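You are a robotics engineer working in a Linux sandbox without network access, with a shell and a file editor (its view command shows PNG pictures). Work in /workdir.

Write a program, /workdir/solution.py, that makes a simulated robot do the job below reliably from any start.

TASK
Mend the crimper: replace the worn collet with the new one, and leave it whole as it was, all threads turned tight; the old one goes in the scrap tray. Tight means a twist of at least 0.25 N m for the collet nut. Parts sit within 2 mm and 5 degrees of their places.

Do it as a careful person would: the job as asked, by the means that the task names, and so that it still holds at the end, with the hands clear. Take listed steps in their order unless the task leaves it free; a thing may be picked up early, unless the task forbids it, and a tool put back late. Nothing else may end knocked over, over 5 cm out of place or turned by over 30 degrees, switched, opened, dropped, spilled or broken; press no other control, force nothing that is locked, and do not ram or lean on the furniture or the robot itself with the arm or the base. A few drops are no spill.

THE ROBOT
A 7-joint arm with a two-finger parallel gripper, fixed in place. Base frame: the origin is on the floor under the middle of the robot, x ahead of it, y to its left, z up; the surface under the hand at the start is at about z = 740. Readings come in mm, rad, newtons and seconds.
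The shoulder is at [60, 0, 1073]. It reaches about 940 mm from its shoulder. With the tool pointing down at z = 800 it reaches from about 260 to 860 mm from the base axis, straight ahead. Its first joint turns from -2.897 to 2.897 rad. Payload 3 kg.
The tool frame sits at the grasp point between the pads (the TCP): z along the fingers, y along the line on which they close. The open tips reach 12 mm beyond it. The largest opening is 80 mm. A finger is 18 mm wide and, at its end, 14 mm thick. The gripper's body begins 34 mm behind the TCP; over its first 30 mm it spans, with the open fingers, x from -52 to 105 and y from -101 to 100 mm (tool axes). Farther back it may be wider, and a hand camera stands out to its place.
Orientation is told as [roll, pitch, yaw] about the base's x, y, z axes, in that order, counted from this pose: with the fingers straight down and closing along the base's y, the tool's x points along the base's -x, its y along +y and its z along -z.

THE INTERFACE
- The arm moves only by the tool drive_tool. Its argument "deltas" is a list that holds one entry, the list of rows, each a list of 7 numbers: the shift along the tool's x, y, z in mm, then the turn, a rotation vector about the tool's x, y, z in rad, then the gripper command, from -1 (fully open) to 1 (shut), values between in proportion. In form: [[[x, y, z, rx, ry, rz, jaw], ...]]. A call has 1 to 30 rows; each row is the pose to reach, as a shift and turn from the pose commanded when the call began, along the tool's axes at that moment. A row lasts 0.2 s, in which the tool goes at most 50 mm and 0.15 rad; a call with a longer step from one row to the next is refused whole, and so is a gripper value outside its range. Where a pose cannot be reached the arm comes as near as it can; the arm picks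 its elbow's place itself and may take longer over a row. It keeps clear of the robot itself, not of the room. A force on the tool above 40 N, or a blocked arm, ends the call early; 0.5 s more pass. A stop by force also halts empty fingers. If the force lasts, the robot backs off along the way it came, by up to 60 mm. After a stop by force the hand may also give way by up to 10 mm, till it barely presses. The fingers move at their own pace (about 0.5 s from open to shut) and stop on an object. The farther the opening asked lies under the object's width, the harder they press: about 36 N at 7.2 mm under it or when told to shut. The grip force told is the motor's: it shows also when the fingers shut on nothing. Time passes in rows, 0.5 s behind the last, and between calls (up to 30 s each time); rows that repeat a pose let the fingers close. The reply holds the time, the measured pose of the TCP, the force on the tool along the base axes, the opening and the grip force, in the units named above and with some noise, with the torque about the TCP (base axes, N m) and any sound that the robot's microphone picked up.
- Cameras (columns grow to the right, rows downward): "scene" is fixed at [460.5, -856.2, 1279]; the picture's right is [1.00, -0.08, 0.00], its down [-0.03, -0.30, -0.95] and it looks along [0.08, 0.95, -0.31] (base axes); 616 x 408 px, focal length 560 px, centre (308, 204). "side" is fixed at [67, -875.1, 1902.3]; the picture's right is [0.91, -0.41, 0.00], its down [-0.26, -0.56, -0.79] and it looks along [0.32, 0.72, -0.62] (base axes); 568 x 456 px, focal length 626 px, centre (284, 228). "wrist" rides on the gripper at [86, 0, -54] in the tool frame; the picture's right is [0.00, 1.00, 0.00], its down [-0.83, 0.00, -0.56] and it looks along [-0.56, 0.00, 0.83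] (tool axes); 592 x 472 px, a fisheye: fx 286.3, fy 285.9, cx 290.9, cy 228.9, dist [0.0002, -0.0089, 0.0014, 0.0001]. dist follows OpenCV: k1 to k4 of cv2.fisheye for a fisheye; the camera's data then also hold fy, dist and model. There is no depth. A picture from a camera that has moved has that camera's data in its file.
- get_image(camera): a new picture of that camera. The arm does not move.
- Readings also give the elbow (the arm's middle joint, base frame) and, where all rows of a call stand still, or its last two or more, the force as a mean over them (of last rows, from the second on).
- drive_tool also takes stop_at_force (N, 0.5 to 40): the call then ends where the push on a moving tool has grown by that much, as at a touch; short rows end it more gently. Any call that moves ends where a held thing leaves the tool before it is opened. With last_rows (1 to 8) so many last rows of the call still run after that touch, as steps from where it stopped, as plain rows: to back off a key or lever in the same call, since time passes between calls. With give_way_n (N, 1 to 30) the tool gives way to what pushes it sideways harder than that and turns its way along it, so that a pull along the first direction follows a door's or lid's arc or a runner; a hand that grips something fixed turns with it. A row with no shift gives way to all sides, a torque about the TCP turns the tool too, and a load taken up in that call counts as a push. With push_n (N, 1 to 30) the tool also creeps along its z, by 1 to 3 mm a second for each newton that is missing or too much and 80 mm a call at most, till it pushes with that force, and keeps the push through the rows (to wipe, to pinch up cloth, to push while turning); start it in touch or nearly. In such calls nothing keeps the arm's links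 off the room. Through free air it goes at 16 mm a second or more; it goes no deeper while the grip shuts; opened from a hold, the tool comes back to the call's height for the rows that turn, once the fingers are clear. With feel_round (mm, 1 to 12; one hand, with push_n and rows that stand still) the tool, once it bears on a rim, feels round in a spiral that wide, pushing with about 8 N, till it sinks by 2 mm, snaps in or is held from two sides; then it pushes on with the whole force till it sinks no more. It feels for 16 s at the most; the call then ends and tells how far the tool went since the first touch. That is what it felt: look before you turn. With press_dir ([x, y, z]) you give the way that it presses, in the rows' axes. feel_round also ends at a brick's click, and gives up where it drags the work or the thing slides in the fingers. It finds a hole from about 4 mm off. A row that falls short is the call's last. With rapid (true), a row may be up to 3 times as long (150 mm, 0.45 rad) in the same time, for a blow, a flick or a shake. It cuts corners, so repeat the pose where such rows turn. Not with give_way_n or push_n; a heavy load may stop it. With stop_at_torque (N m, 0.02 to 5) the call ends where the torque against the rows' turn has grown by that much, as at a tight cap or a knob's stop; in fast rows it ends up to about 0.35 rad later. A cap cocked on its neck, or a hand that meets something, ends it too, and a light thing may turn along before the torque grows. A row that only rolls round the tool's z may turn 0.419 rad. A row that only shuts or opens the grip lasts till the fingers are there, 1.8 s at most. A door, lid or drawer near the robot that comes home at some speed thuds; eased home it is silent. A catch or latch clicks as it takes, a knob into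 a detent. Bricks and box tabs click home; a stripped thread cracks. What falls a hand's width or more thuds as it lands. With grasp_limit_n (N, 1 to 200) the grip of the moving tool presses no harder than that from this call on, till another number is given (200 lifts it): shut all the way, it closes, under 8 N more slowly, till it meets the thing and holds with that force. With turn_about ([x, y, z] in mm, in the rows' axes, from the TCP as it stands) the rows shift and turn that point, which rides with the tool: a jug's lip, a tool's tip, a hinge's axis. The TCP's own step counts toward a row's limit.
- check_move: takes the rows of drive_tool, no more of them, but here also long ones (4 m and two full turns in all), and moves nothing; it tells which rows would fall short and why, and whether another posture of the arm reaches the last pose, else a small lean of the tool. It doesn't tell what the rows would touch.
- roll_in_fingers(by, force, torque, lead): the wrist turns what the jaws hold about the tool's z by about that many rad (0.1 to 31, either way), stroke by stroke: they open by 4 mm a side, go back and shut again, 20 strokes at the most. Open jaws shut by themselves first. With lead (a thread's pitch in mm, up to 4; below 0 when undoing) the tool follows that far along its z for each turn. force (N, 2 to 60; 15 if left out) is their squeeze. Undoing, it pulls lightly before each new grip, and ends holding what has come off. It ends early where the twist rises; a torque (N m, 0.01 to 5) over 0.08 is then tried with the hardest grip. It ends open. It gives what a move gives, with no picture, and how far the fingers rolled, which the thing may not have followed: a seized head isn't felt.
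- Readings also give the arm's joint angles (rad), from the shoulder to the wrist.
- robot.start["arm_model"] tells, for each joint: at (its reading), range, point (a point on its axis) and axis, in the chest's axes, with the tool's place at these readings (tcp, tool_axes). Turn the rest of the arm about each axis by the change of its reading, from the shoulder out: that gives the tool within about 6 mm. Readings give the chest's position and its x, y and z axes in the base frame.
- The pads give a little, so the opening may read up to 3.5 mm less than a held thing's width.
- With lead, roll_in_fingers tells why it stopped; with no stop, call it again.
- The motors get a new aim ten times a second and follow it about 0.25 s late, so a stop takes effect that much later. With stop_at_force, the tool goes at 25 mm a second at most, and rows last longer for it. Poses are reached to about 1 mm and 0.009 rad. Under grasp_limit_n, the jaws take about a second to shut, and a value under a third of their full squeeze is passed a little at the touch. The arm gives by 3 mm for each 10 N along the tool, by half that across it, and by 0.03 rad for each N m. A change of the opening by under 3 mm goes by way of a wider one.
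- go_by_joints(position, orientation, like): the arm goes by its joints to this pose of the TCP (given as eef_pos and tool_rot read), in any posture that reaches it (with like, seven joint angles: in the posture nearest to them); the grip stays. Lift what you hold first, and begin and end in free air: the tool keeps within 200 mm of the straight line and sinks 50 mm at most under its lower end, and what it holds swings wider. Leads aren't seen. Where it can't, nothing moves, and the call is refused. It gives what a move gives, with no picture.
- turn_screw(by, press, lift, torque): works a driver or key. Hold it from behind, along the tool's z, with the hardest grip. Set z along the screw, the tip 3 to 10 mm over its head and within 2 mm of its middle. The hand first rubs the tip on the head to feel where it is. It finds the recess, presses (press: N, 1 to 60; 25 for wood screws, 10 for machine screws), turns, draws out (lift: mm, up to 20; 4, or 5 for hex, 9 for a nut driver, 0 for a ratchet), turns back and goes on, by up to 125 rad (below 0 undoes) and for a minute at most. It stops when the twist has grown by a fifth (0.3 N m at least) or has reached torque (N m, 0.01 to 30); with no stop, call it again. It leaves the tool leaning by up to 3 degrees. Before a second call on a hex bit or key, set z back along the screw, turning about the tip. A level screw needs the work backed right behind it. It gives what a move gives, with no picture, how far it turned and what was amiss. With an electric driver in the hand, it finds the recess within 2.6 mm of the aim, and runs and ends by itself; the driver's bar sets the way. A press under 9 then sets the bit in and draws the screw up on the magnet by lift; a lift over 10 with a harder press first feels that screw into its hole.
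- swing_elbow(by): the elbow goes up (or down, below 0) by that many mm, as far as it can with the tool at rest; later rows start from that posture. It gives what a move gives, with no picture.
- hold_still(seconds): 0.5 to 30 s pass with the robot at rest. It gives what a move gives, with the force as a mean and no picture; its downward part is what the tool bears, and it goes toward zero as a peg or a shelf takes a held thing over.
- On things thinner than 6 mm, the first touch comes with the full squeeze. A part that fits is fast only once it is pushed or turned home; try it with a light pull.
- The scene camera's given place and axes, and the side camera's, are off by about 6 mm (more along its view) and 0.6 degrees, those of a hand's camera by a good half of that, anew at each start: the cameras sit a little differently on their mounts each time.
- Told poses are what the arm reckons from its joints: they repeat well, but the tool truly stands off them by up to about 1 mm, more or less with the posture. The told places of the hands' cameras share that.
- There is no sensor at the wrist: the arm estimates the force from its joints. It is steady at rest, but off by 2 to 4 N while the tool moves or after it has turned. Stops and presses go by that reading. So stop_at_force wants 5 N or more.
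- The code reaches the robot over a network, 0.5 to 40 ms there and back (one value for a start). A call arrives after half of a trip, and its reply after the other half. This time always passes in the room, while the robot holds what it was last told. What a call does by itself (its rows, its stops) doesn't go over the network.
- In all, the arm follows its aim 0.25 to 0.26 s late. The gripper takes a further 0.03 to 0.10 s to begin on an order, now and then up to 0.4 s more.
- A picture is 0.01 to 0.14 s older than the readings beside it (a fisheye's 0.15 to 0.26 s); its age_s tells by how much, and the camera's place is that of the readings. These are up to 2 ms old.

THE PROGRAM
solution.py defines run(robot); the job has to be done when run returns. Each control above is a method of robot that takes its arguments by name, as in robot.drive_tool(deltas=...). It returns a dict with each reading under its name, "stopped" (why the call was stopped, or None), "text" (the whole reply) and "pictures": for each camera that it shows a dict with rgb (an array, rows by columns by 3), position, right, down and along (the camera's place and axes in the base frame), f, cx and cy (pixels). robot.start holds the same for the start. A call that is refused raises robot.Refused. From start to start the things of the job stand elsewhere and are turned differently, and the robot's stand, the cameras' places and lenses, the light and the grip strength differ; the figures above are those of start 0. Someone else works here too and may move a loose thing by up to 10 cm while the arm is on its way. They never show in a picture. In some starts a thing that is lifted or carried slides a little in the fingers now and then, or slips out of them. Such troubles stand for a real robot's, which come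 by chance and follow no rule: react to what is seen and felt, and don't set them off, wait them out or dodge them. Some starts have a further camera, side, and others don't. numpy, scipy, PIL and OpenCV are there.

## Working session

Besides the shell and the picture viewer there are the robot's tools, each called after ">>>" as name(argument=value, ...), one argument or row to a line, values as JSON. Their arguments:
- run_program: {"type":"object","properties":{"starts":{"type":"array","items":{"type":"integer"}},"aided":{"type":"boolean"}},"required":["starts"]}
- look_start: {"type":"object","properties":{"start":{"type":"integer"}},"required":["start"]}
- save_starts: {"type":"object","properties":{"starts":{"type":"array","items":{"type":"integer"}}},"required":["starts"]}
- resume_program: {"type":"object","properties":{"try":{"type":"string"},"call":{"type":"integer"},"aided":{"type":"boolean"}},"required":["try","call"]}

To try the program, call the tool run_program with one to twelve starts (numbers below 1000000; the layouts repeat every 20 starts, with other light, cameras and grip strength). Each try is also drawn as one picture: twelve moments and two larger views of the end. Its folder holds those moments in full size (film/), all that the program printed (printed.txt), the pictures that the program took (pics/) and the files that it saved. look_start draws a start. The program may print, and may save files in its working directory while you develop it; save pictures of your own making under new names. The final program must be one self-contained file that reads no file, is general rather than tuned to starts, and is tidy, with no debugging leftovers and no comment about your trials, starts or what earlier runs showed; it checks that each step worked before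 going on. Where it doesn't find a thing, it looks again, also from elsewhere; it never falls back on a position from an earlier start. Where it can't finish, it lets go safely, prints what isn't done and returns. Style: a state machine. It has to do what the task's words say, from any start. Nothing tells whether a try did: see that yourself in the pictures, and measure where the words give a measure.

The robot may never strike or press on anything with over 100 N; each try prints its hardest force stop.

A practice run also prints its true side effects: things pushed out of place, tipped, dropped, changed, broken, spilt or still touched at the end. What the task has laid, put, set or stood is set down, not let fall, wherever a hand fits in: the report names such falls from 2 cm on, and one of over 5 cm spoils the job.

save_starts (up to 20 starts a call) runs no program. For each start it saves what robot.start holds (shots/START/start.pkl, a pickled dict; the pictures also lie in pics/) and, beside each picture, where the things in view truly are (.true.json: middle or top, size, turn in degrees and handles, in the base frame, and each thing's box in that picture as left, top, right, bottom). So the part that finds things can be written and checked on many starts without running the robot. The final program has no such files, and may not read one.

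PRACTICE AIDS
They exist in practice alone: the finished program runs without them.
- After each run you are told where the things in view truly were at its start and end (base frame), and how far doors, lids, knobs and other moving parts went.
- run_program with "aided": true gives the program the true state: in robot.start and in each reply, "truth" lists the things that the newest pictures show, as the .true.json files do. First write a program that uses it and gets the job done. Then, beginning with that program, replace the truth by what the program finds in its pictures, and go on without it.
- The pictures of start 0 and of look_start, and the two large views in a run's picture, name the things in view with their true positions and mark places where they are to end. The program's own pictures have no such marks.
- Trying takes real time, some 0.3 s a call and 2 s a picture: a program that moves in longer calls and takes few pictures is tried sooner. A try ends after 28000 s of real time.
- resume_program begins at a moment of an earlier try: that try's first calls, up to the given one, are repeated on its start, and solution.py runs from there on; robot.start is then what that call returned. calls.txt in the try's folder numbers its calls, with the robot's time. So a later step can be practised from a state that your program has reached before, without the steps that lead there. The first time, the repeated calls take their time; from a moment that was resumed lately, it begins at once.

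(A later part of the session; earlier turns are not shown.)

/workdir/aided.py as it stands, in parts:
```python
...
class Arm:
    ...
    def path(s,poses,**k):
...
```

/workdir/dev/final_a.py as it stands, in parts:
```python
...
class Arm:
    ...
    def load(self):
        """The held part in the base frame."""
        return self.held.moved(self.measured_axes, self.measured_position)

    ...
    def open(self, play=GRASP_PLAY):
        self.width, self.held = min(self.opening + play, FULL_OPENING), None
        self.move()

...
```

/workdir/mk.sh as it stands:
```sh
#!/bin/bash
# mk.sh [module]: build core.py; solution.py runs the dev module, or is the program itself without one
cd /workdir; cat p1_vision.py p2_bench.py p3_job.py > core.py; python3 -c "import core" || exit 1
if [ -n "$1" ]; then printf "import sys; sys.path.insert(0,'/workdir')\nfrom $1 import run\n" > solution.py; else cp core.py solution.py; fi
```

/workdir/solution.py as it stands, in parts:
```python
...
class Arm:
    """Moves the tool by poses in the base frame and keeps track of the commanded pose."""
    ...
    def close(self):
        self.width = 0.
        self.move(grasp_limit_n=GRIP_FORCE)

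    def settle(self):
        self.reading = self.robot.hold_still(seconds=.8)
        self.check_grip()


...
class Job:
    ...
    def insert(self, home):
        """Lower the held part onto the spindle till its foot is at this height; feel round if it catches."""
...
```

>>> run_program(
  starts=[40,41,42,43,44,45,46,47,48,49,50,51],
  aided=false,
)

```text
start 40: the program ran to its end; ended at 893 s after 487 calls; force stops 0; side effects: none; picture: runs/053_start40/film.png
truly, at the start (base frame, mm): new collet middle [517.0, 241.0, 759.0], turned 42.0 degrees; collet nut middle [610.0, 320.0, 824.0], turned -90.0 degrees; finger guard middle [610.0, 320.0, 819.0], turned -90.0 degrees; scrap top [643.0, 145.0, 744.0], turned 95.0 degrees; scrap tray middle [643.0, 145.0, 755.0], turned 95.0 degrees; red air hose middle [493.0, -10.0, 743.0]; red plug middle [609.0, 32.0, 746.0], turned -90.0 degrees
truly, at the end (base frame, mm): new collet middle [610.0, 320.0, 820.0], turned 80.0 degrees; collet nut middle [610.0, 320.0, 824.0], turned 9.0 degrees; finger guard middle [610.0, 320.0, 819.0], turned 139.0 degrees; worn collet middle [645.0, 146.0, 763.0], turned -67.0 degrees; scrap top [643.0, 145.0, 744.0], turned 95.0 degrees; scrap tray middle [643.0, 145.0, 755.0], turned 95.0 degrees; red plug middle [609.0, 32.0, 747.0], turned -90.0 degrees; leaflet middle [870.0, 232.0, 873.0], turned -80.0 degrees; red air hose middle [493.0, -10.0, 743.0]
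Done: find the crimper, the tray and the new collet
Setback (take off the finger guard): the finger guard slipped out of the fingers
Done: take off the finger guard
Done: take off the collet nut
Done: take off the thrust ring
Done: put the worn collet in the scrap tray
Setback (fit the new collet): the new collet slipped out of the fingers
Done: fit the new collet
Done: fit the thrust ring
Twist on the collet nut: 0.48 N m
Done: screw the collet nut on and tighten it
Done: fit the finger guard
Done: check the finished job

start 41: the program ran to its end; ended at 559 s after 334 calls; force stops 0; side effects: none; picture: runs/053_start41/film.png
truly, at the start (base frame, mm): new collet middle [549.0, 162.0, 759.0], turned -130.0 degrees; collet nut middle [510.0, 270.0, 824.0], turned -90.0 degrees; finger guard middle [510.0, 270.0, 819.0], turned -90.0 degrees; scrap top [580.0, 425.0, 744.0], turned -90.0 degrees
truly, at the end (base frame, mm): new collet middle [510.0, 270.0, 820.0], turned -108.0 degrees; collet nut middle [510.0, 270.0, 824.0], turned 9.0 degrees; finger guard middle [510.0, 270.0, 819.0], turned -44.0 degrees; worn collet middle [581.0, 426.0, 763.0], turned -90.0 degrees; scrap top [580.0, 425.0, 744.0], turned -90.0 degrees; scrap tray middle [580.0, 425.0, 755.0], turned -90.0 degrees; red plug middle [509.0, -18.0, 746.0], turned -90.0 degrees; red air hose middle [393.0, -60.0, 743.0]; leaflet middle [806.0, 194.0, 873.0], turned -90.0 degrees; red plug middle [509.0, -102.0, 746.0], turned -90.0 degrees
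Done: find the crimper, the tray and the new collet
Done: take off the finger guard
Done: take off the collet nut
Done: take off the thrust ring
Done: put the worn collet in the scrap tray
Done: fit the new collet
Done: fit the thrust ring
Twist on the collet nut: 0.46 N m
Done: screw the collet nut on and tighten it
Done: fit the finger guard
Done: check the finished job

start 42: the program ran to its end; ended at 623 s after 363 calls; force stops 1, the hardest at 40 N; side effects: none; picture: runs/053_start42/film.png
truly, at the start (base frame, mm): new collet middle [702.0, 270.0, 759.0], turned 87.0 degrees; collet nut middle [560.0, 370.0, 824.0], turned -90.0 degrees; finger guard middle [560.0, 370.0, 819.0], turned -90.0 degrees; scrap top [584.0, 217.0, 744.0], turned 10.0 degrees; scrap tray middle [584.0, 217.0, 755.0], turned 10.0 degrees
truly, at the end (base frame, mm): new collet middle [560.0, 370.0, 820.0], turned 93.0 degrees; collet nut middle [560.0, 370.0, 824.0], turned 6.0 degrees; finger guard middle [560.0, 370.0, 819.0], turned -90.0 degrees; worn collet middle [593.0, 211.0, 763.0], turned -91.0 degrees; scrap top [590.0, 215.0, 744.0], turned 7.0 degrees; scrap tray middle [590.0, 215.0, 755.0], turned 7.0 degrees; red plug middle [559.0, 82.0, 746.0], turned -90.0 degrees; red air hose middle [443.0, 40.0, 743.0]; leaflet middle [853.0, 317.0, 873.0], turned -96.0 degrees
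Done: find the crimper, the tray and the new collet
Done: take off the finger guard
Done: take off the collet nut
Setback (take off the thrust ring): the thrust ring slipped out of the fingers
Done: take off the thrust ring
Done: put the worn collet in the scrap tray
Done: fit the new collet
Done: fit the thrust ring
Twist on the collet nut: 0.40 N m
Done: screw the collet nut on and tighten it
Done: fit the finger guard
Done: check the finished job

start 43: the program ran to its end; ended at 2139 s after 1126 calls; force stops 1, the hardest at 40 N; side effects: ch nut on the floor; picture: runs/053_start43/film.png
truly, at the start (base frame, mm): new collet middle [739.0, 295.0, 759.0], turned -81.0 degrees; collet nut middle [610.0, 320.0, 824.0], turned -90.0 degrees; finger guard middle [610.0, 320.0, 819.0], turned -90.0 degrees; scrap top [680.0, 475.0, 744.0], turned -90.0 degrees
truly, at the end (base frame, mm): new collet middle [610.0, 320.0, 820.0], turned 102.0 degrees; thrust ring middle [610.0, 320.0, 831.0], turned -86.0 degrees; collet nut middle [594.0, 610.0, 22.0], turned 2.0 degrees; finger guard middle [610.0, 173.0, 769.0], turned -90.0 degrees; worn collet middle [686.0, 477.0, 763.0], turned -89.0 degrees; scrap top [685.0, 476.0, 744.0], turned -89.0 degrees; red plug middle [609.0, 32.0, 746.0], turned -90.0 degrees; red plug middle [609.0, -52.0, 746.0], turned -90.0 degrees; green plug middle [609.0, -108.0, 746.0], turned -90.0 degrees; red air hose middle [493.0, -10.0, 743.0]; green plug middle [609.0, -192.0, 746.0], turned -90.0 degrees; green air hose middle [493.0, -150.0, 743.0]; leaflet middle [916.0, 306.0, 873.0], turned -97.0 degrees; hose chart middle [939.0, -220.0, 873.0], turned -90.0 degrees
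Done: find the crimper, the tray and the new collet
Done: take off the finger guard
Done: take off the collet nut
Setback (take off the thrust ring): the thrust ring slipped out of the fingers
Done: take off the thrust ring
Done: put the worn collet in the scrap tray
Setback (fit the new collet): the new collet slipped out of the fingers
Done: fit the new collet
Done: fit the thrust ring
Setback (screw the collet nut on and tighten it): the collet nut slipped out of the fingers
Setback (screw the collet nut on and tighten it): the arm was stopped in row 2: the force on the tool passed its limit at 40 N (the readings are from after the stop); the commanded pose is now the measured one
Setback (screw the collet nut on and tighten it): the fingers didn't close on the part alone
Setback (screw the collet nut on and tighten it): the collet nut wasn't found
Setback (screw the collet nut on and tighten it): the collet nut wasn't found
Setback (screw the collet nut on and tighten it): the collet nut wasn't found
Setback (screw the collet nut on and tighten it): the collet nut wasn't found
Setback (screw the collet nut on and tighten it): the collet nut wasn't found
Not done: screw the collet nut on and tighten it; fit the finger guard; check the finished job

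start 44: the program ran to its end; ended at 559 s after 333 calls; force stops 0; side effects: none; picture: runs/053_start44/film.png
truly, at the start (base frame, mm): new collet middle [496.0, 69.0, 759.0], turned -113.0 degrees; collet nut middle [510.0, 170.0, 824.0], turned -90.0 degrees; finger guard middle [510.0, 170.0, 819.0], turned -90.0 degrees; worn collet middle [510.0, 170.0, 820.0], turned -90.0 degrees; scrap top [580.0, 325.0, 744.0], turned -90.0 degrees; red plug middle [509.0, -118.0, 746.0], turned -90.0 degrees; red air hose middle [393.0, -160.0, 743.0]; red plug middle [509.0, -202.0, 746.0], turned -90.0 degrees; green plug middle [509.0, -258.0, 746.0], turned -90.0 degrees; green air hose middle [393.0, -300.0, 743.0]; green plug middle [509.0, -342.0, 746.0], turned -90.0 degrees; leaflet middle [787.0, 99.0, 873.0], turned -93.0 degrees
truly, at the end (base frame, mm): new collet middle [510.0, 170.0, 820.0], turned -171.0 degrees; collet nut middle [510.0, 170.0, 824.0], turned 20.0 degrees; finger guard middle [510.0, 170.0, 819.0], turned -44.0 degrees; worn collet middle [582.0, 326.0, 763.0], turned -90.0 degrees; scrap top [581.0, 325.0, 744.0], turned -90.0 degrees; scrap tray middle [581.0, 325.0, 755.0], turned -90.0 degrees; red plug middle [509.0, -118.0, 746.0], turned -90.0 degrees; leaflet middle [787.0, 99.0, 873.0], turned -93.0 degrees; red air hose middle [393.0, -160.0, 743.0]
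Done: find the crimper, the tray and the new collet
Done: take off the finger guard
Done: take off the collet nut
Done: take off the thrust ring
Done: put the worn collet in the scrap tray
Done: fit the new collet
Done: fit the thrust ring
Twist on the collet nut: 0.44 N m
Done: screw the collet nut on and tighten it
Done: fit the finger guard
Done: check the finished job

start 45: the program ran to its end; ended at 567 s after 340 calls; force stops 0; side effects: none; picture: runs/053_start45/film.png
truly, at the start (base frame, mm): new collet middle [681.0, 55.0, 759.0], turned 170.0 degrees; collet nut middle [660.0, 170.0, 824.0], turned -90.0 degrees; finger guard middle [660.0, 170.0, 819.0], turned -90.0 degrees; scrap top [730.0, 325.0, 744.0], turned -90.0 degrees; red air hose middle [543.0, -160.0, 743.0]; red plug middle [659.0, -118.0, 746.0], turned -90.0 degrees; red plug middle [659.0, -202.0, 746.0], turned -90.0 degrees; green air hose middle [543.0, -300.0, 743.0]; green plug middle [659.0, -258.0, 746.0], turned -90.0 degrees
truly, at the end (base frame, mm): new collet middle [660.0, 170.0, 820.0], turned -156.0 degrees; collet nut middle [660.0, 170.0, 824.0], turned 24.0 degrees; finger guard middle [660.0, 170.0, 819.0], turned -90.0 degrees; worn collet middle [732.0, 326.0, 763.0], turned -90.0 degrees; scrap top [731.0, 325.0, 744.0], turned -90.0 degrees; scrap tray middle [731.0, 325.0, 755.0], turned -90.0 degrees; red plug middle [659.0, -118.0, 746.0], turned -90.0 degrees; red air hose middle [543.0, -160.0, 743.0]; leaflet middle [939.0, 91.0, 873.0], turned -89.0 degrees
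Done: find the crimper, the tray and the new collet
Done: take off the finger guard
Done: take off the collet nut
Done: take off the thrust ring
Done: put the worn collet in the scrap tray
Done: fit the new collet
Done: fit the thrust ring
Twist on the collet nut: 0.41 N m
Done: screw the collet nut on and tighten it
Done: fit the finger guard
Done: check the finished job

start 46: the program ran to its end; ended at 553 s after 334 calls; force stops 0; side effects: none; picture: runs/053_start46/film.png
truly, at the start (base frame, mm): new collet middle [363.0, 389.0, 759.0], turned -66.0 degrees; collet nut middle [510.0, 320.0, 824.0], turned -90.0 degrees; finger guard middle [510.0, 320.0, 819.0], turned -90.0 degrees; scrap top [580.0, 475.0, 744.0], turned -90.0 degrees; red plug middle [509.0, 32.0, 746.0], turned -90.0 degrees; scrap tray middle [580.0, 475.0, 755.0], turned -90.0 degrees; red air hose middle [393.0, -10.0, 743.0]; red plug middle [509.0, -52.0, 746.0], turned -90.0 degrees; leaflet middle [799.0, 329.0, 873.0], turned -88.0 degrees
truly, at the end (base frame, mm): new collet middle [510.0, 320.0, 820.0], turned -66.0 degrees; collet nut middle [510.0, 320.0, 824.0], turned 7.0 degrees; finger guard middle [510.0, 320.0, 819.0], turned -90.0 degrees; worn collet middle [580.0, 476.0, 763.0], turned -90.0 degrees; scrap top [580.0, 475.0, 744.0], turned -90.0 degrees; scrap tray middle [580.0, 475.0, 755.0], turned -90.0 degrees; red plug middle [509.0, 32.0, 746.0], turned -90.0 degrees; red air hose middle [393.0, -10.0, 743.0]; leaflet middle [799.0, 329.0, 873.0], turned -88.0 degrees; red plug middle [509.0, -52.0, 746.0], turned -90.0 degrees
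Done: find the crimper, the tray and the new collet
Done: take off the finger guard
Done: take off the collet nut
Done: take off the thrust ring
Done: put the worn collet in the scrap tray
Done: fit the new collet
Done: fit the thrust ring
Twist on the collet nut: 0.41 N m
Done: screw the collet nut on and tighten it
Done: fit the finger guard
Done: check the finished job

start 47: the program ran to its end; ended at 594 s after 357 calls; force stops 0; side effects: none; picture: runs/053_start47/film.png
truly, at the start (base frame, mm): new collet middle [503.0, 168.0, 759.0], turned 97.0 degrees; collet nut middle [460.0, 370.0, 824.0], turned -90.0 degrees; finger guard middle [460.0, 370.0, 819.0], turned -90.0 degrees; scrap top [530.0, 525.0, 744.0], turned -90.0 degrees; red plug middle [459.0, 82.0, 746.0], turned -90.0 degrees; red plug middle [459.0, -2.0, 746.0], turned -90.0 degrees; green plug middle [459.0, -58.0, 746.0], turned -90.0 degrees; red air hose middle [343.0, 40.0, 743.0]; green plug middle [459.0, -142.0, 746.0], turned -90.0 degrees; green air hose middle [343.0, -100.0, 743.0]; leaflet middle [710.0, 314.0, 873.0], turned -91.0 degrees; hose chart middle [789.0, -170.0, 873.0], turned -90.0 degrees
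truly, at the end (base frame, mm): new collet middle [460.0, 370.0, 820.0], turned 177.0 degrees; collet nut middle [460.0, 370.0, 824.0], turned -2.0 degrees; finger guard middle [460.0, 370.0, 819.0], turned -90.0 degrees; worn collet middle [531.0, 527.0, 763.0], turned -90.0 degrees; scrap top [530.0, 525.0, 744.0], turned -90.0 degrees; scrap tray middle [530.0, 525.0, 755.0], turned -90.0 degrees; leaflet middle [710.0, 314.0, 873.0], turned -91.0 degrees; red plug middle [459.0, 82.0, 746.0], turned -90.0 degrees; red air hose middle [343.0, 40.0, 743.0]; red plug middle [459.0, -2.0, 746.0], turned -90.0 degrees
Done: find the crimper, the tray and the new collet
Done: take off the finger guard
Done: take off the collet nut
Done: take off the thrust ring
Done: put the worn collet in the scrap tray
Done: fit the new collet
Done: fit the thrust ring
Twist on the collet nut: 0.38 N m
Done: screw the collet nut on and tighten it
Done: fit the finger guard
Done: check the finished job

start 48: the program ran to its end; ended at 546 s after 333 calls; force stops 1, the hardest at 40 N; side effects: none; picture: runs/053_start48/film.png
truly, at the start (base frame, mm): new collet middle [509.0, -7.0, 759.0], turned -118.0 degrees; collet nut middle [510.0, 170.0, 824.0], turned -90.0 degrees; finger guard middle [510.0, 170.0, 819.0], turned -90.0 degrees; worn collet middle [510.0, 170.0, 820.0], turned -90.0 degrees; scrap top [580.0, 325.0, 744.0], turned -90.0 degrees; red air hose middle [393.0, -160.0, 743.0]; red plug middle [509.0, -202.0, 746.0], turned -90.0 degrees; green air hose middle [393.0, -300.0, 743.0]; green plug middle [509.0, -258.0, 746.0], turned -90.0 degrees; red plug middle [509.0, -118.0, 746.0], turned -90.0 degrees; green plug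 middle [509.0, -342.0, 746.0], turned -90.0 degrees
truly, at the end (base frame, mm): new collet middle [510.0, 170.0, 820.0], turned -119.0 degrees; collet nut middle [510.0, 170.0, 824.0], turned 17.0 degrees; finger guard middle [510.0, 170.0, 819.0], turned -90.0 degrees; worn collet middle [579.0, 326.0, 763.0], turned -90.0 degrees; scrap top [580.0, 325.0, 744.0], turned -90.0 degrees; scrap tray middle [580.0, 325.0, 755.0], turned -90.0 degrees; red plug middle [509.0, -118.0, 746.0], turned -90.0 degrees; leaflet middle [768.0, 84.0, 873.0], turned -85.0 degrees; red air hose middle [393.0, -160.0, 743.0]; red plug middle [509.0, -202.0, 746.0], turned -90.0 degrees
Done: find the crimper, the tray and the new collet
Done: take off the finger guard
Done: take off the collet nut
Done: take off the thrust ring
Done: put the worn collet in the scrap tray
Done: fit the new collet
Done: fit the thrust ring
Twist on the collet nut: 0.50 N m
Done: screw the collet nut on and tighten it
Done: fit the finger guard
Done: check the finished job

start 49: the program ran to its end; ended at 567 s after 333 calls; force stops 0; side effects: none; picture: runs/053_start49/film.png
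truly, at the start (base frame, mm): new collet middle [681.0, 278.0, 759.0], turned 56.0 degrees; collet nut middle [610.0, 370.0, 824.0], turned -90.0 degrees; finger guard middle [610.0, 370.0, 819.0], turned -90.0 degrees; scrap top [680.0, 525.0, 744.0], turned -90.0 degrees; red air hose middle [493.0, 40.0, 743.0]; red plug middle [609.0, 82.0, 746.0], turned -90.0 degrees; green air hose middle [493.0, -100.0, 743.0]; red plug middle [609.0, -2.0, 746.0], turned -90.0 degrees
truly, at the end (base frame, mm): new collet middle [610.0, 370.0, 820.0], turned 56.0 degrees; collet nut middle [610.0, 370.0, 824.0], turned 6.0 degrees; finger guard middle [610.0, 370.0, 819.0], turned -90.0 degrees; worn collet middle [684.0, 528.0, 763.0], turned -67.0 degrees; scrap top [680.0, 525.0, 744.0], turned -90.0 degrees; scrap tray middle [680.0, 525.0, 755.0], turned -90.0 degrees; red plug middle [609.0, 82.0, 746.0], turned -90.0 degrees; leaflet middle [866.0, 272.0, 873.0], turned -88.0 degrees; red air hose middle [493.0, 40.0, 743.0]; red plug middle [609.0, -2.0, 746.0], turned -90.0 degrees
Done: find the crimper, the tray and the new collet
Done: take off the finger guard
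Done: take off the collet nut
Done: take off the thrust ring
Done: put the worn collet in the scrap tray
Done: fit the new collet
Done: fit the thrust ring
Twist on the collet nut: 0.52 N m
Done: screw the collet nut on and tighten it
Done: fit the finger guard
Done: check the finished job

start 50: the program ran to its end; ended at 570 s after 334 calls; force stops 0; side effects: none; picture: runs/053_start50/film.png
truly, at the start (base frame, mm): new collet middle [562.0, 57.0, 759.0], turned 16.0 degrees; collet nut middle [560.0, 220.0, 824.0], turned -90.0 degrees; finger guard middle [560.0, 220.0, 819.0], turned -90.0 degrees; scrap top [630.0, 375.0, 744.0], turned -90.0 degrees; red air hose middle [443.0, -110.0, 743.0]; red plug middle [559.0, -68.0, 746.0], turned -90.0 degrees; red plug middle [559.0, -152.0, 746.0], turned -90.0 degrees; green plug middle [559.0, -208.0, 746.0], turned -90.0 degrees; green air hose middle [443.0, -250.0, 743.0]
truly, at the end (base frame, mm): new collet middle [560.0, 220.0, 820.0], turned 17.0 degrees; collet nut middle [560.0, 220.0, 824.0], turned 18.0 degrees; finger guard middle [560.0, 220.0, 819.0], turned -90.0 degrees; worn collet middle [629.0, 377.0, 763.0], turned -90.0 degrees; scrap top [630.0, 375.0, 744.0], turned -90.0 degrees; scrap tray middle [630.0, 375.0, 755.0], turned -90.0 degrees; red plug middle [559.0, -68.0, 746.0], turned -90.0 degrees; red air hose middle [443.0, -110.0, 743.0]; leaflet middle [874.0, 214.0, 873.0], turned -81.0 degrees; red plug middle [559.0, -152.0, 746.0], turned -90.0 degrees
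Done: find the crimper, the tray and the new collet
Done: take off the finger guard
Done: take off the collet nut
Done: take off the thrust ring
Done: put the worn collet in the scrap tray
Done: fit the new collet
Done: fit the thrust ring
Twist on the collet nut: 0.42 N m
Done: screw the collet nut on and tighten it
Done: fit the finger guard
Done: check the finished job

start 51: the program ran to its end; ended at 556 s after 334 calls; force stops 0; side effects: none; picture: runs/053_start51/film.png
truly, at the start (base frame, mm): new collet middle [649.0, 114.0, 759.0], turned -52.0 degrees; collet nut middle [510.0, 220.0, 824.0], turned -90.0 degrees; finger guard middle [510.0, 220.0, 819.0], turned -90.0 degrees; worn collet middle [510.0, 220.0, 820.0], turned -90.0 degrees; scrap top [580.0, 375.0, 744.0], turned -90.0 degrees; red air hose middle [393.0, -110.0, 743.0]; red plug middle [509.0, -152.0, 746.0], turned -90.0 degrees; green air hose middle [393.0, -250.0, 743.0]; red plug middle [509.0, -68.0, 746.0], turned -90.0 degrees; green plug middle [509.0, -208.0, 746.0], turned -90.0 degrees; green plug middle [509.0, -292.0, 746.0], turned -90.0 degrees
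truly, at the end (base frame, mm): new collet middle [510.0, 220.0, 820.0], turned -63.0 degrees; collet nut middle [510.0, 220.0, 824.0], turned 17.0 degrees; finger guard middle [510.0, 220.0, 819.0], turned -90.0 degrees; worn collet middle [580.0, 376.0, 763.0], turned -90.0 degrees; scrap top [580.0, 375.0, 744.0], turned -90.0 degrees; scrap tray middle [580.0, 375.0, 755.0], turned -90.0 degrees; red plug middle [509.0, -68.0, 746.0], turned -90.0 degrees; leaflet middle [786.0, 144.0, 873.0], turned -92.0 degrees; red air hose middle [393.0, -110.0, 743.0]; red plug middle [509.0, -152.0, 746.0], turned -90.0 degrees
Done: find the crimper, the tray and the new collet
Done: take off the finger guard
Done: take off the collet nut
Done: take off the thrust ring
Done: put the worn collet in the scrap tray
Done: fit the new collet
Done: fit the thrust ring
Twist on the collet nut: 0.40 N m
Done: screw the collet nut on and tighten it
Done: fit the finger guard
Done: check the finished job
```

View /workdir/runs/053_start43/film.png

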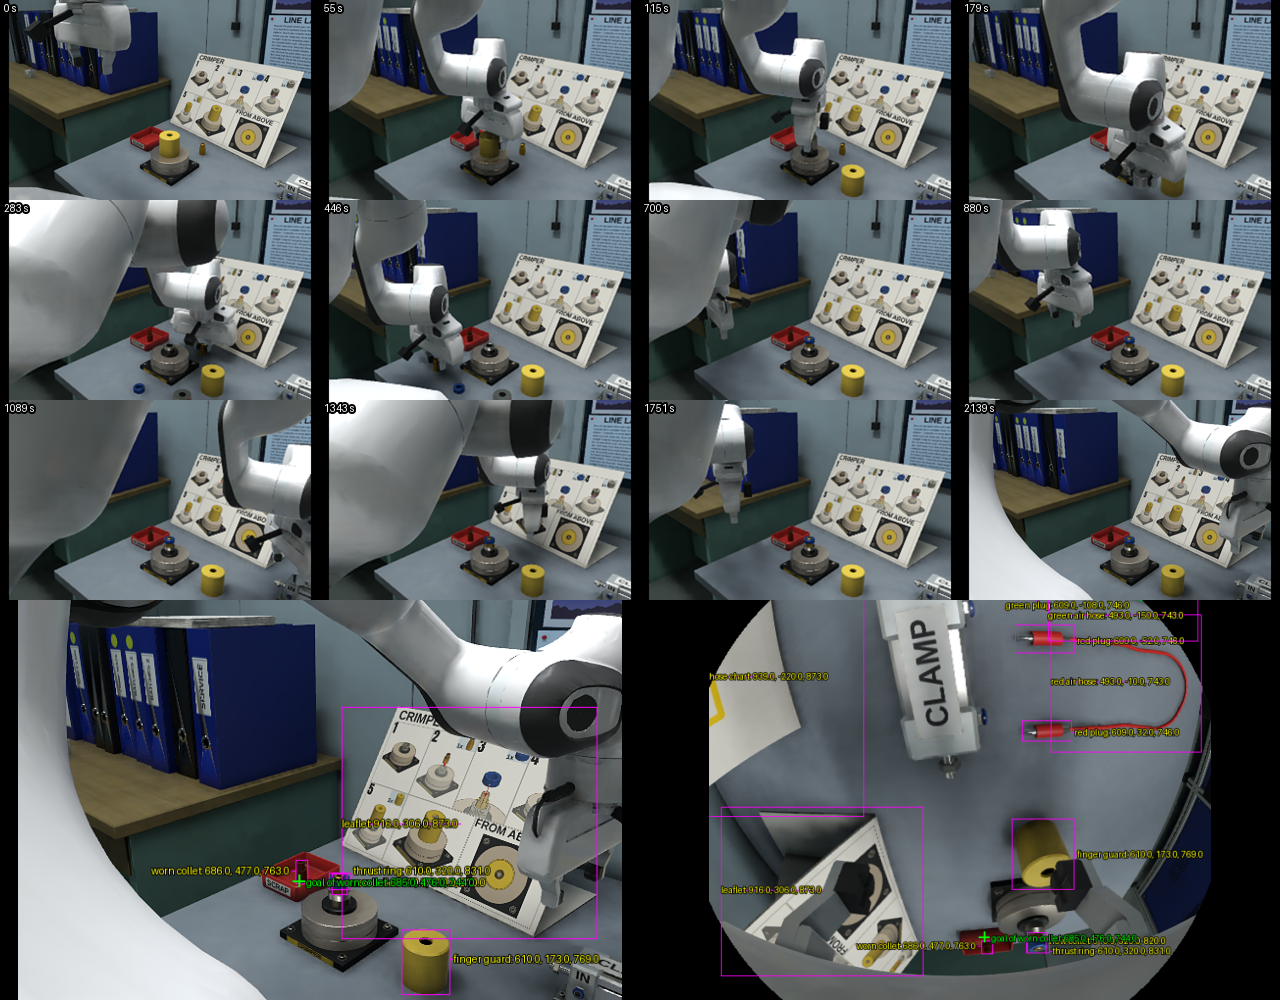

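```bash
cd /workdir; awk '$2>440 && $2<800' runs/053_start43/calls.txt | sed 's/ s drive_tool/d/;s/ s hold_still/h/;s/ s get_image/IMG/;s/ s check_move/c/' | tr '\n' ';'; echo; ls runs/053_start43/pics | grep wrist.png | tr '\n' ' ' | sed 's/_wrist.png//g' | cut -c1-700; cat runs/053_start43/pics/004_wrist.json
```

```text
279 441.1h;280 441.1IMG;281 441.6c;282 442.6d;283 443.5d;284 446.4d;285 448.0d;286 449.1d;287 450.5d;288 452.2d;289 453.6h;290 453.6IMG;291 455.3d;292 456.6d;293 457.5d;294 460.2d;295 461.3d;296 462.9d;297 463.9d;298 465.2h;299 465.2IMG;300 465.8c;301 467.4d;302 468.3d;303 469.6h;304 469.7IMG;305 470.3c;306 471.3d;307 472.2d;308 475.4d;309 476.9d;310 478.0d;311 479.6d;312 481.2d;313 482.5h;314 482.5IMG;315 484.0d;316 485.3d;317 486.2d;318 489.1d;319 490.1d;320 491.6d;321 492.6d;322 493.9h;323 493.9IMG;324 494.7c;325 496.5d;326 497.6d;327 498.9h;328 498.9IMG;329 499.8c;330 500.7d;331 502.1h;332 502.1IMG;333 502.7c;334 503.6d;335 506.4d;336 507.9d;337 509.0d;338 510.6d;339 512.6d;340 513.6d;341 514.5d;342 516.3d;343 517.6h;344 517.6IMG;345 520.7d;346 522.0h;347 522.0IMG;348 530.7d;349 531.6d;350 532.9h;351 533.0IMG;352 538.2d;353 539.5h;354 539.5IMG;355 541.4c;356 543.9d;357 544.9d;358 546.2h;359 546.2IMG;360 547.0c;361 547.9d;362 549.2h;363 549.3IMG;364 550.1c;365 551.0d;366 552.4h;367 552.4IMG;368 553.3c;369 554.2d;370 557.2d;371 558.7d;372 559.6d;373 561.2d;374 561.6c;375 566.8d;376 568.1h;377 568.1IMG;378 568.9c;379 574.3d;380 575.2d;381 576.6h;382 576.6IMG;383 577.9d;384 584.0d;385 585.3h;386 585.3IMG;387 588.4d;388 589.7h;389 589.7IMG;390 599.4d;391 600.7h;392 600.7IMG;393 606.3d;394 607.6h;395 607.7IMG;396 609.4c;397 612.8d;398 614.1h;399 614.1IMG;400 614.8c;401 615.8d;402 617.1h;403 617.1IMG;404 617.8c;405 618.8d;406 620.1h;407 620.1IMG;408 621.0c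;409 622.0d;410 624.7d;411 626.5d;412 627.6d;413 629.1d;414 629.6c;415 632.6d;416 633.5d;417 634.8h;418 634.9IMG;419 635.6c;420 636.6d;421 639.5d;422 640.6d;423 641.9h;424 641.9IMG;425 644.6d;426 645.9h;427 645.9IMG;428 649.0d;429 650.3h;430 650.3IMG;431 661.4d;432 662.7h;433 662.7IMG;434 664.0d;435 669.4d;436 670.3d;437 671.6h;438 671.6IMG;439 674.6d;440 678.9d;441 680.2h;442 680.3IMG;443 683.3d;444 684.6h;445 684.6IMG;446 692.3d;447 693.6h;448 693.7IMG;449 699.7d;450 701.0h;451 701.0IMG;452 703.2d;453 709.5d;454 710.8h;455 710.9IMG;456 713.8d;457 715.2h;458 715.2IMG;459 725.5d;460 726.9h;461 726.9IMG;462 732.9d;463 733.9d;464 735.2h;465 735.2IMG;466 737.7d;467 744.3d;468 745.6d;469 746.9h;470 746.9IMG;471 748.2d;472 753.7d;473 754.6d;474 756.0h;475 756.0IMG;476 761.3d;477 762.6h;478 762.7IMG;479 765.7d;480 767.0h;481 767.0IMG;482 776.8d;483 778.1h;484 778.1IMG;485 781.1d;486 782.5h;487 782.5IMG;488 791.6d;489 792.9h;490 793.0IMG;491 794.2d;492 798.5d;493 799.5d;
000 004 008 011 015 019 023 027 030 034 037 041 054 064 069 1002 1006 1009 1012 1017 1022 1027 1033 1038 1042 1045 1051 1054 1058 1061 1065 1069 1073 1077 1080 1083 1086 1090 1093 1096 1102 1105 1108 1111 1114 1117 1120 1123 1126 1129 1134 1138 1143 1147 1153 1156 1159 1165 1169 1173 1178 1183 1188 1192 1195 146 155 159 175 178 182 185 189 194 198 210 218 222 235 238 242 245 250 253 256 260 264 268 272 276 289 299 311 321 332 341 346 357 366 372 376 388 391 396 399 404 408 412 423 428 432 436 439 442 446 450 455 466 472 475 478 482 487 491 494 497 501 505 508 511 515 521 526 529 532 536 539 542 547 551 554 558 563 566 569 574 579 584 587 590 593 596 599 602 606 610 614 620 624 627 631 637 64
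{"position": [343.1, 199.3, 1144.9], "right": [-0.0012, 1.0, 0.0008], "down": [0.8268, 0.0005, 0.5625], "along": [0.5625, 0.0013, -0.8268], "f": 286.3, "cx": 290.9, "cy": 228.9, "fy": 285.9, "dist": [0.0002, -0.0089, 0.0014, 0.0001], "model": "fisheye", "age_s": 0.183}
```

```bash
cd /workdir; python - <<'E'
from PIL import Image, ImageDraw
import glob,json,re
fs=sorted(glob.glob('runs/053_start43/pics/*_wrist.png'),key=lambda f:int(f.split('/')[-1].split('_')[0]))[1:]
calls=[l.split() for l in open('runs/053_start43/calls.txt') if 'get_image' in l]
print(len(fs),len(calls))
sel=[(c,f) for c,f in zip(calls,fs) if 344<=int(c[0])<=427]
for c,f in sel: print(c[:2],f.split('/')[-1],json.load(open(f[:-3]+'json'))['position'])
ims=[Image.open(f).resize((444,354)) for c,f in sel][:20]
w,h=ims[0].size
M=Image.new('RGB',(w*4,h*5))
for k,im in enumerate(ims):
    ImageDraw.Draw(im).text((4,4),sel[k][0][0],fill='yellow'); M.paste(im,((k%4)*w,(k//4)*h))
M.save('dev/m43.png')
E
```

```text
258 258
['344', '517.6'] 388_wrist.png [537.6, 369.1, 964.1]
['347', '522.0'] 391_wrist.png [537.6, 270.9, 964.3]
['351', '533.0'] 396_wrist.png [576.9, 362.8, 886.7]
['354', '539.5'] 399_wrist.png [663.8, 507.0, 886.8]
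['359', '546.2'] 404_wrist.png [670.2, 423.1, 882.9]
['363', '549.3'] 408_wrist.png [671.0, 424.3, 882.6]
['367', '552.4'] 412_wrist.png [671.0, 424.2, 882.5]
['377', '568.1'] 423_wrist.png [524.9, 173.1, 886.5]
['382', '576.6'] 428_wrist.png [647.2, 431.4, 903.1]
['386', '585.3'] 432_wrist.png [527.8, 494.5, 964.5]
['389', '589.7'] 436_wrist.png [528.3, 396.3, 964.4]
['392', '600.7'] 439_wrist.png [554.2, 589.3, 888.0]
['395', '607.7'] 442_wrist.png [617.1, 429.8, 887.8]
['399', '614.1'] 446_wrist.png [511.5, 489.2, 866.0]
['403', '617.1'] 450_wrist.png [510.0, 489.0, 865.8]
['407', '620.1'] 455_wrist.png [510.0, 489.0, 865.8]
['418', '634.9'] 466_wrist.png [524.5, 172.2, 886.2]
['424', '641.9'] 472_wrist.png [498.7, 486.5, 840.0]
['427', '645.9'] 475_wrist.png [503.5, 545.3, 964.8]
```

View /workdir/dev/m43.png

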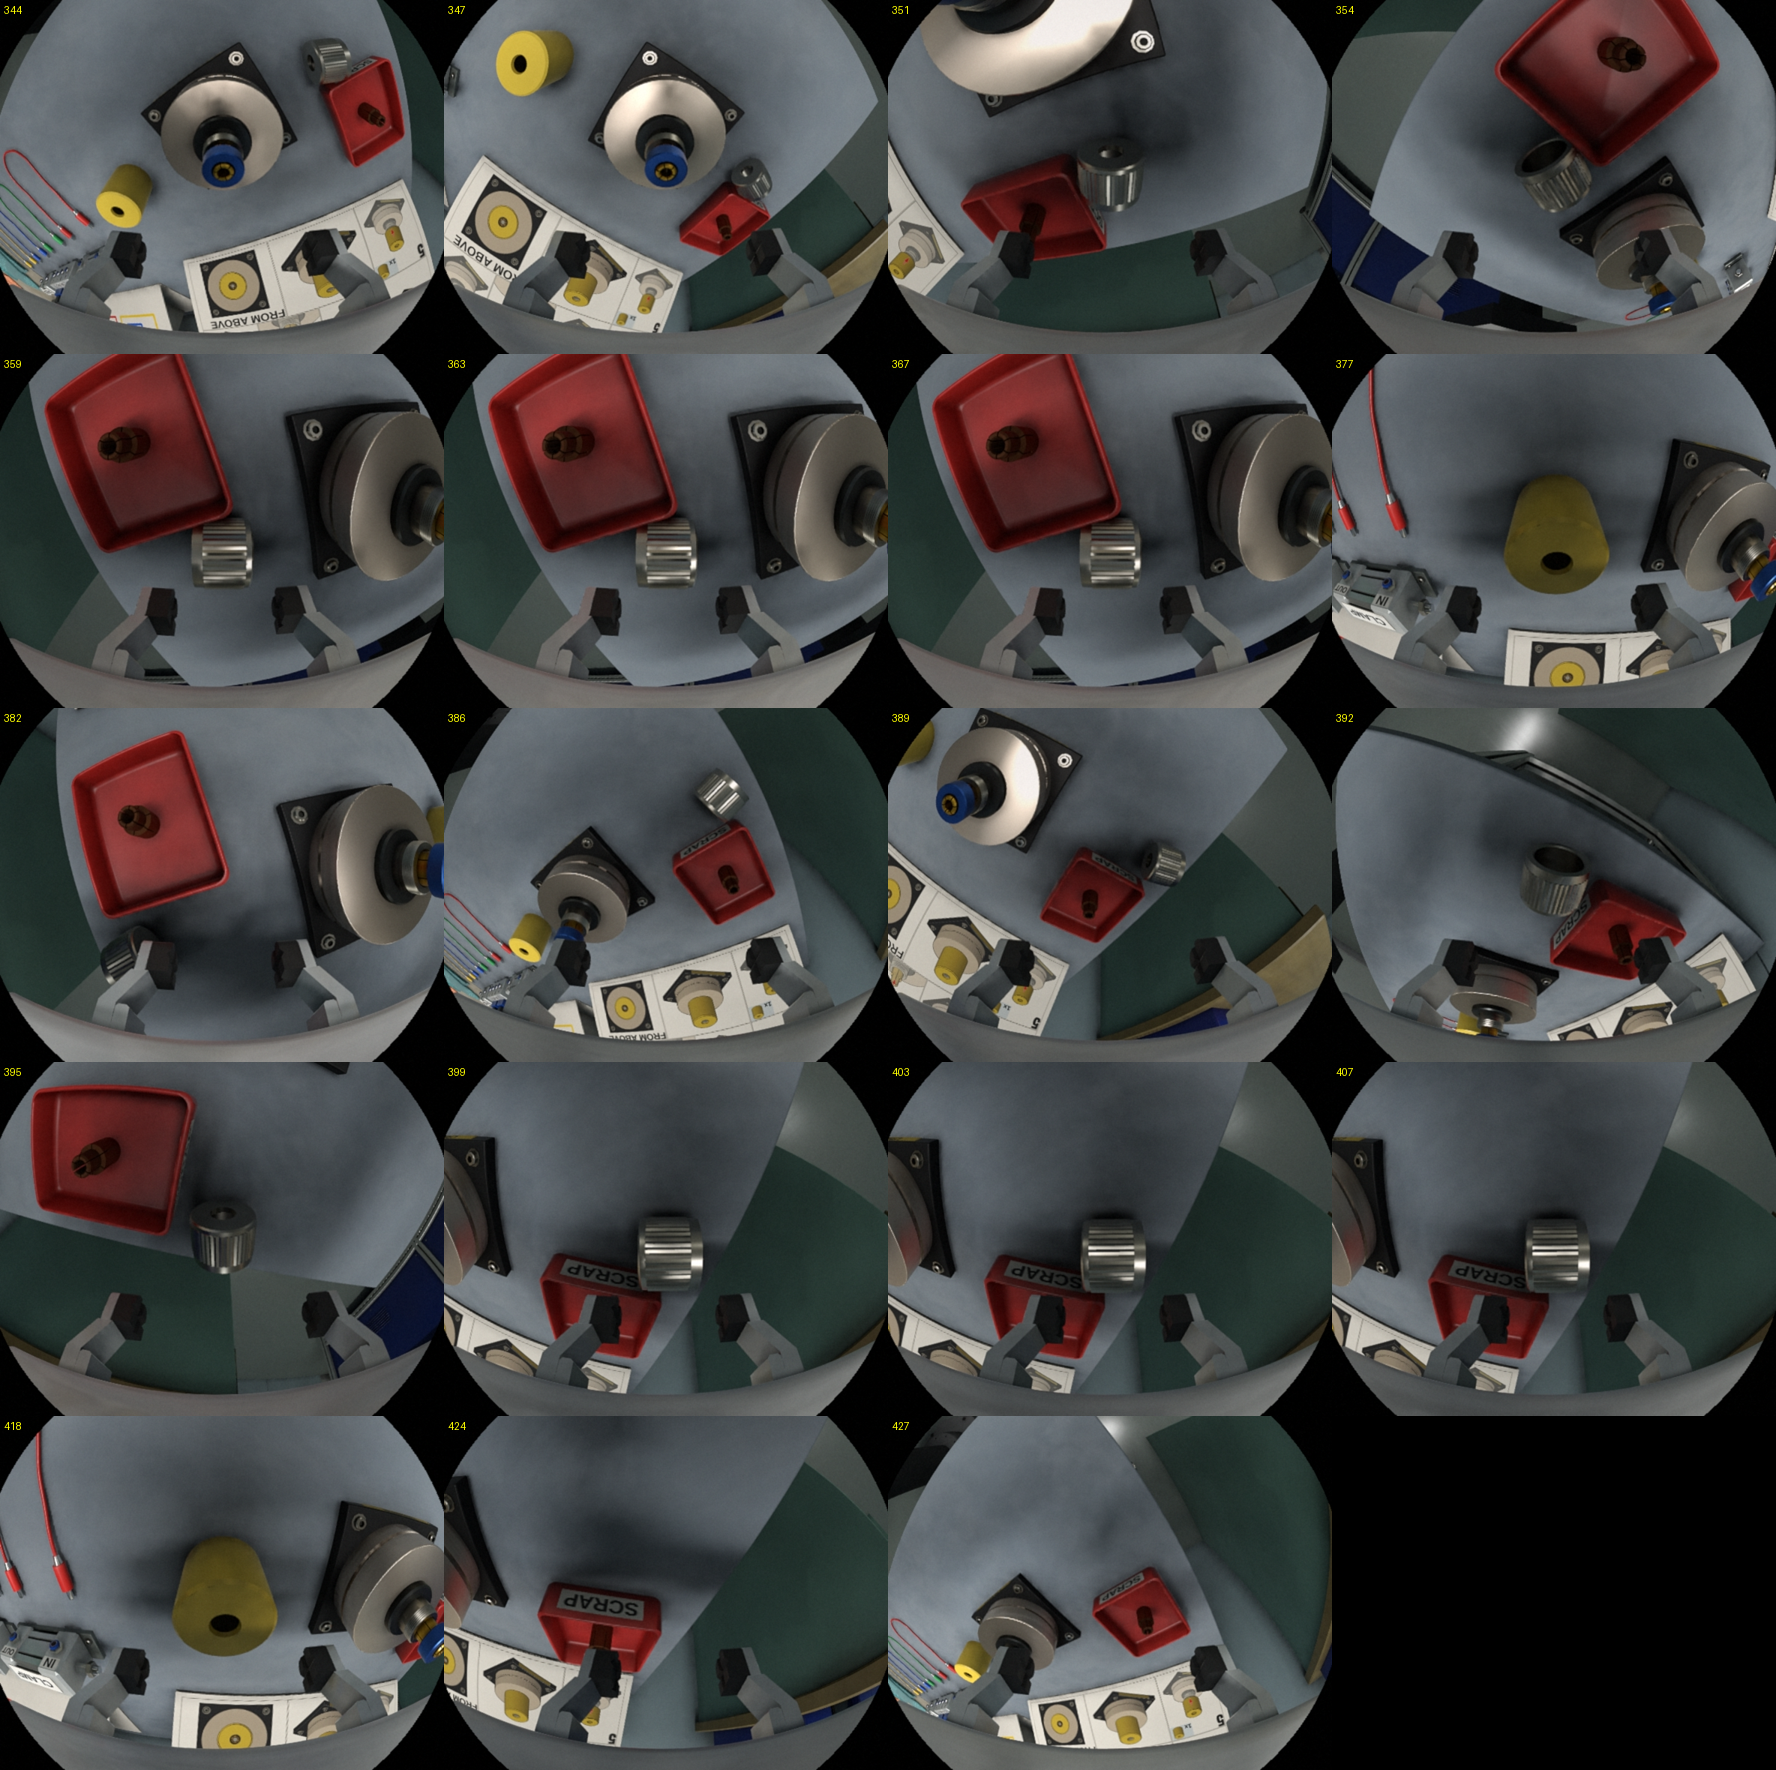

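```bash
cd /workdir; sed -n '/^class Pose/,/^class Camera/p' solution.py | head -190
```

```text
class Pose(NamedTuple):
    """Where the hand is to be; the width of the part between its pads, and how much wider they open."""
    position: np.ndarray
    yaw: float
    tilt: float
    span: float
    play: float = GRASP_PLAY

    @property
    def width(self):
        return min(self.span + self.play, FULL_OPENING)

    def is_like(self, other):
        return (np.linalg.norm(self.position - other.position) < 15
                and abs(self.yaw - other.yaw) < .3 and abs(self.tilt - other.tilt) < .25)

    def strain(self):
        """A cost for a wrist that comes straight, where it may flip, and for an arm folded up or at full stretch."""
        axes, radius = tool_axes(self.yaw, self.tilt), np.linalg.norm(self.position[:2])
        bend = .3 + max(radius - 520, 0) / 550 + axes[:2, 2] @ self.position[:2] / radius
        stretch = np.linalg.norm(wrist_centre(self.position + LOOK_HEIGHT * UP, axes) - SHOULDER)
        return 300 * max(.1 - bend, 0) + 3 * max(stretch - 690, 0) + max(220 - stretch, 0)

    def drawn_back(self, body):
        """Moved back till the palm clears the body and the tips what it rests on; None if the pads would miss it."""
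        along, corners = tool_axes(self.yaw, self.tilt)[:, 2], body.corners()
        tips = self.position[2] - TIP_REACH * np.cos(self.tilt) - 9 * abs(np.sin(self.tilt))
        for_palm = ((self.position - corners) @ along).max() - PALM_DEPTH + 4
        back = max(0, for_palm, (body.bottom + 2 - tips) / np.cos(self.tilt))
        return self._replace(position=self.position - back * along) if for_palm < 9 else None


def side_grasps(body):
    """(cost, pose) of grasps across the part. Those from which it can be stood up come cheapest."""
    shape, standing = body.shape, body.lean < .1
    yaws = np.arange(-1.6, 3.3, .2) if abs(body.axis[2]) > .995 else body.heading + np.pi * np.arange(-1, 3)
    hold = shape.hold if standing else min(shape.hold, shape.drums[0][2] - 5)
    for yaw, tilt in itertools.product(yaws, (0, -.15, .15, -.3, .3) if standing else TILTS):
        axes = tool_axes(yaw, tilt)
        position = body.centre + body.axis * np.copysign(hold - shape.height / 2, -body.axis @ axes[:, 2])
        upright_at = upright_tilt(in_tool_frame(body, position, axes))
        lean = abs(upright_at - np.clip(upright_at, *SET_DOWN_TILTS))
        if standing or shape is WORN:
            cost = 30 * abs(tilt)
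        elif lean < shape.settles or lean < np.pi / 2 + LYING_LEAN < body.lean:
            cost = 30 * lean
        else:
            cost = 100 + 10 * abs(tilt)
        for narrower in (0, 10):
            yield cost + narrower, Pose(position, yaw, tilt, 2 * shape.radius, GRASP_PLAY - narrower)


def end_grasps(body):
    """(cost, pose) of grasps by the ends of a lying part, which serve to get it out of a corner."""
    yaws = body.heading + np.pi * np.arange(-1.5, 2) if abs(body.axis[2]) < .3 else ()
    for yaw, tilt, aside in itertools.product(yaws, TILTS[::2], (-8, -4, 0, 4, 8)):
        cost = (30 if body.shape is WORN else 105) + 10 * abs(tilt) + aside ** 2 / 3
        yield cost, Pose(body.centre + aside * tool_axes(yaw)[:, 0], yaw, tilt, body.shape.height, 14)


def righting_poses(body):
    """Poses of the hand that lean over the top of a lying part, so that it can be stood up."""
    poses = [Pose(body.centre, body.heading + turns * np.pi, -.35 if turns % 2 else .75, 2 * body.shape.radius)
             for turns in range(-1, 3)]
    return [pose.drawn_back(body) or pose for pose in poses]


class Bench:
    """A map of the table round the crimper, and where the parts and the tray stand on it."""
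    CELL = 3.

    def __init__(self, crimper):
        self.crimper, self.parts, self.tray = crimper, {}, None
        steps = np.arange(-WORK_RADIUS, WORK_RADIUS, self.CELL)
        self.origin = crimper.centre[:2] - WORK_RADIUS
        self.cells = grid(steps, steps, [0])[:, [1, 0, 2]] + [*crimper.centre[:2], 0]
        self.bare = np.zeros((len(steps), len(steps)), bool)      # seen to be bare table
        self.pale = self.bare.copy()      # at least as light as the table
        self.beyond = self.bare.copy()    # past the table's edges
        self.aside = self.bare.copy()     # far past its ends, where other things may stand

    @property
    def table(self):
        return self.crimper.foot[2]

    @property
    def spindle(self):
        return self.crimper.centre[:2]

    def bodies(self, but=None):
        return [self.crimper, *(body for shape, body in self.parts.items() if shape is not but)]

    def fitted_part(self, shape, rise=0.):
        return Body.standing(shape, self.spindle, self.table + shape.seat + rise)

    def on_spindle(self, body):
        return np.linalg.norm(body.centre[:2] - self.spindle) < 6 and body.lean < .3

    def on_table(self, body):
        return body.lean < .1 and abs(body.foot[2] - self.table) < 2.5

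    def has_room_for(self, body):
        """False for a pose off the table or within the crimper."""
        points = body.inner_points() - self.crimper.foot
        within = (np.linalg.norm(points[:, :2], axis=1) < DECK_RADIUS - 2) & (points[:, 2] < DECK_TOP - 2)
        return not within.any() and not self.at(self.beyond, body.inner_points()).mean() > .7

    def stack_top(self):
        return max(body.top for body in self.bodies() if self.on_spindle(body))

    def cell_of(self, points):
        return np.rint((points[..., :2] - self.origin) / self.CELL).astype(np.int32)

    def at(self, layer, points):
        column, row = np.clip(self.cell_of(points), 0, len(layer) - 1).T
        return layer[row, column]

    def footprint(self, points):
        layer = np.zeros(self.bare.shape, np.uint8)
        return cv2.fillConvexPoly(layer, cv2.convexHull(self.cell_of(points)), 1)

    def lay_flat(self, view, image, height):
        """The image as it falls on the map's cells at this height; zero where they don't show."""
        points = self.cells + (self.table + height) * UP
        return (view.read(image, points) * view.shows(points)).reshape(self.bare.shape)

    def distance_to(self, layer):
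        return cv2.distanceTransform((layer == 0).astype(np.uint8), cv2.DIST_L2, 5) * self.CELL

    def find_edges(self, views):
        """Mark what lies beyond the table's edges: long lines, alike in all views, with no table behind them."""
        def mean_of(image):
            seen = sum(self.lay_flat(view, np.ones_like(view.steepness), 0) for view in views)
            return sum(self.lay_flat(view, image(view), 0) for view in views) / np.maximum(seen, 1)

        steep, bare = mean_of(lambda view: np.minimum(view.steepness, .5)), mean_of(View.bare_table)
        middle, far, near = len(steep) // 2, int(190 / self.CELL), int(100 / self.CELL)
        for turns, lines in ((0, slice(middle - far, middle + far)), (1, slice(middle - near, middle + far)),
                             (3, slice(middle - far, middle + near))):
            profile = np.percentile(np.rot90(steep, turns)[lines, :middle - near], 15, axis=0)
            edge = np.flatnonzero(profile >= .6 * profile.max()).max()
            if profile.max() > .15 and edge > 0 and np.rot90(bare, turns)[lines, :edge].mean() < .2:
                np.rot90(self.beyond, turns)[:, :edge] = True
                if turns:
                    np.rot90(self.aside, turns)[:, :max(edge - near, 0)] = True

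    def note(self, view):
        """Add what the view shows of bare table and of pale things."""
        bare = self.lay_flat(view, view.bare_table(), 0) & ~self.beyond
        if bare.any() and (not self.bare.any() or self.bare[bare].mean() > .5):
            light = self.lay_flat(view, view.tint[..., 2], 0)
            self.bare |= bare
            self.pale |= light > np.median(light[bare]) - .1

    def find_tray(self, views, others):
        """Fit the tray where it stood, or else to a large red patch; False if it isn't in the views."""
        def guesses():
            if self.tray:
                yield self.tray
            for view in views:
                red = self.lay_flat(view, view.coloured("red"), TRAY.height / 2) & ~self.beyond
                red = cv2.morphologyEx(red.astype(np.uint8), cv2.MORPH_OPEN, disc(5))
                for middle in cv2.connectedComponentsWithStats(red)[3][1:]:
                    centre = np.array([*(self.origin + middle * self.CELL), self.table + TRAY.height / 2])
                    turned = [Tray(TRAY, centre, turn(UP * yaw)) for yaw in np.arange(0, np.pi, .08)]
                    yield from best_shifts(best_shifts(turned, views, others, level_shifts(24, 2), 6),
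                                           views, others, level_shifts(6, 1), 1)

        for guess in guesses():
            tray = fitted(guess, views, others, (6, 6, .01, 1e-4, 1e-4, .1), reaches=(10, 6, 4, 3, 2))
            if agreement(tray, views, others) > 1.8 * GOOD_MATCH:
                self.tray = tray
                return True
        return False

    def heights(self, but=None):
        """How high things stand over each cell, leaving out the part of that shape."""
        # What is neither bare table nor a known thing counts as flat if it is narrow, else as clutter.
        known = self.footprint(circle(PLATE_REACH + 22, 0, 24) + self.crimper.foot)
        for body in self.parts.values():
            known |= cv2.dilate(self.footprint(body.corners()), disc(8))
        if self.tray:
            known |= self.footprint(self.tray.rectangle(25, 0))
        free = cv2.dilate((self.bare | self.beyond).astype(np.uint8), disc(1))
        unknown = 1 - free
        heights = unknown * PLATE_TOP
        if but in self.parts:
            own = cv2.dilate(self.footprint(self.parts[but].corners()), disc(6))
            heights[cv2.morphologyEx(unknown & ~own, cv2.MORPH_CLOSE, disc(3)) < own] = 0
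        heights[cv2.morphologyEx(unknown & ~known, cv2.MORPH_OPEN, disc(4)) > 0] = CLUTTER
```

```bash
cd /workdir; cat > probe.py <<'E'
import sys; sys.path.insert(0,'/workdir')
import numpy as np, core as S
def run(robot):
    def show(tag,r):
        print(tag,r['eef_pos'],r['tool_rot'],'F',r['force'],'o',r['opening'],'g',r['grip_force'],(r.get('stopped') or '')[:80])
    def nut(cam='wrist'):
        r=robot.get_image(camera=cam)
        print('   ',[(t['name'],t['centre'],t.get('tilt'),t.get('yaw')) for t in r['truth'] if t['name'] in('collet nut','scrap tray')])
    show('at',robot.start); nut(); nut('scene')
    arm=S.Arm(robot)
    try: arm.close()
    except S.Setback as e: print(e)
    show('closed',arm.reading); nut(); nut('scene')
    arm.open(); show('opened',arm.reading); nut()
    arm.settle(); nut()
E
./mk.sh probe; cat solution.py
```

```text
import sys; sys.path.insert(0,'/workdir')
from probe import run
```

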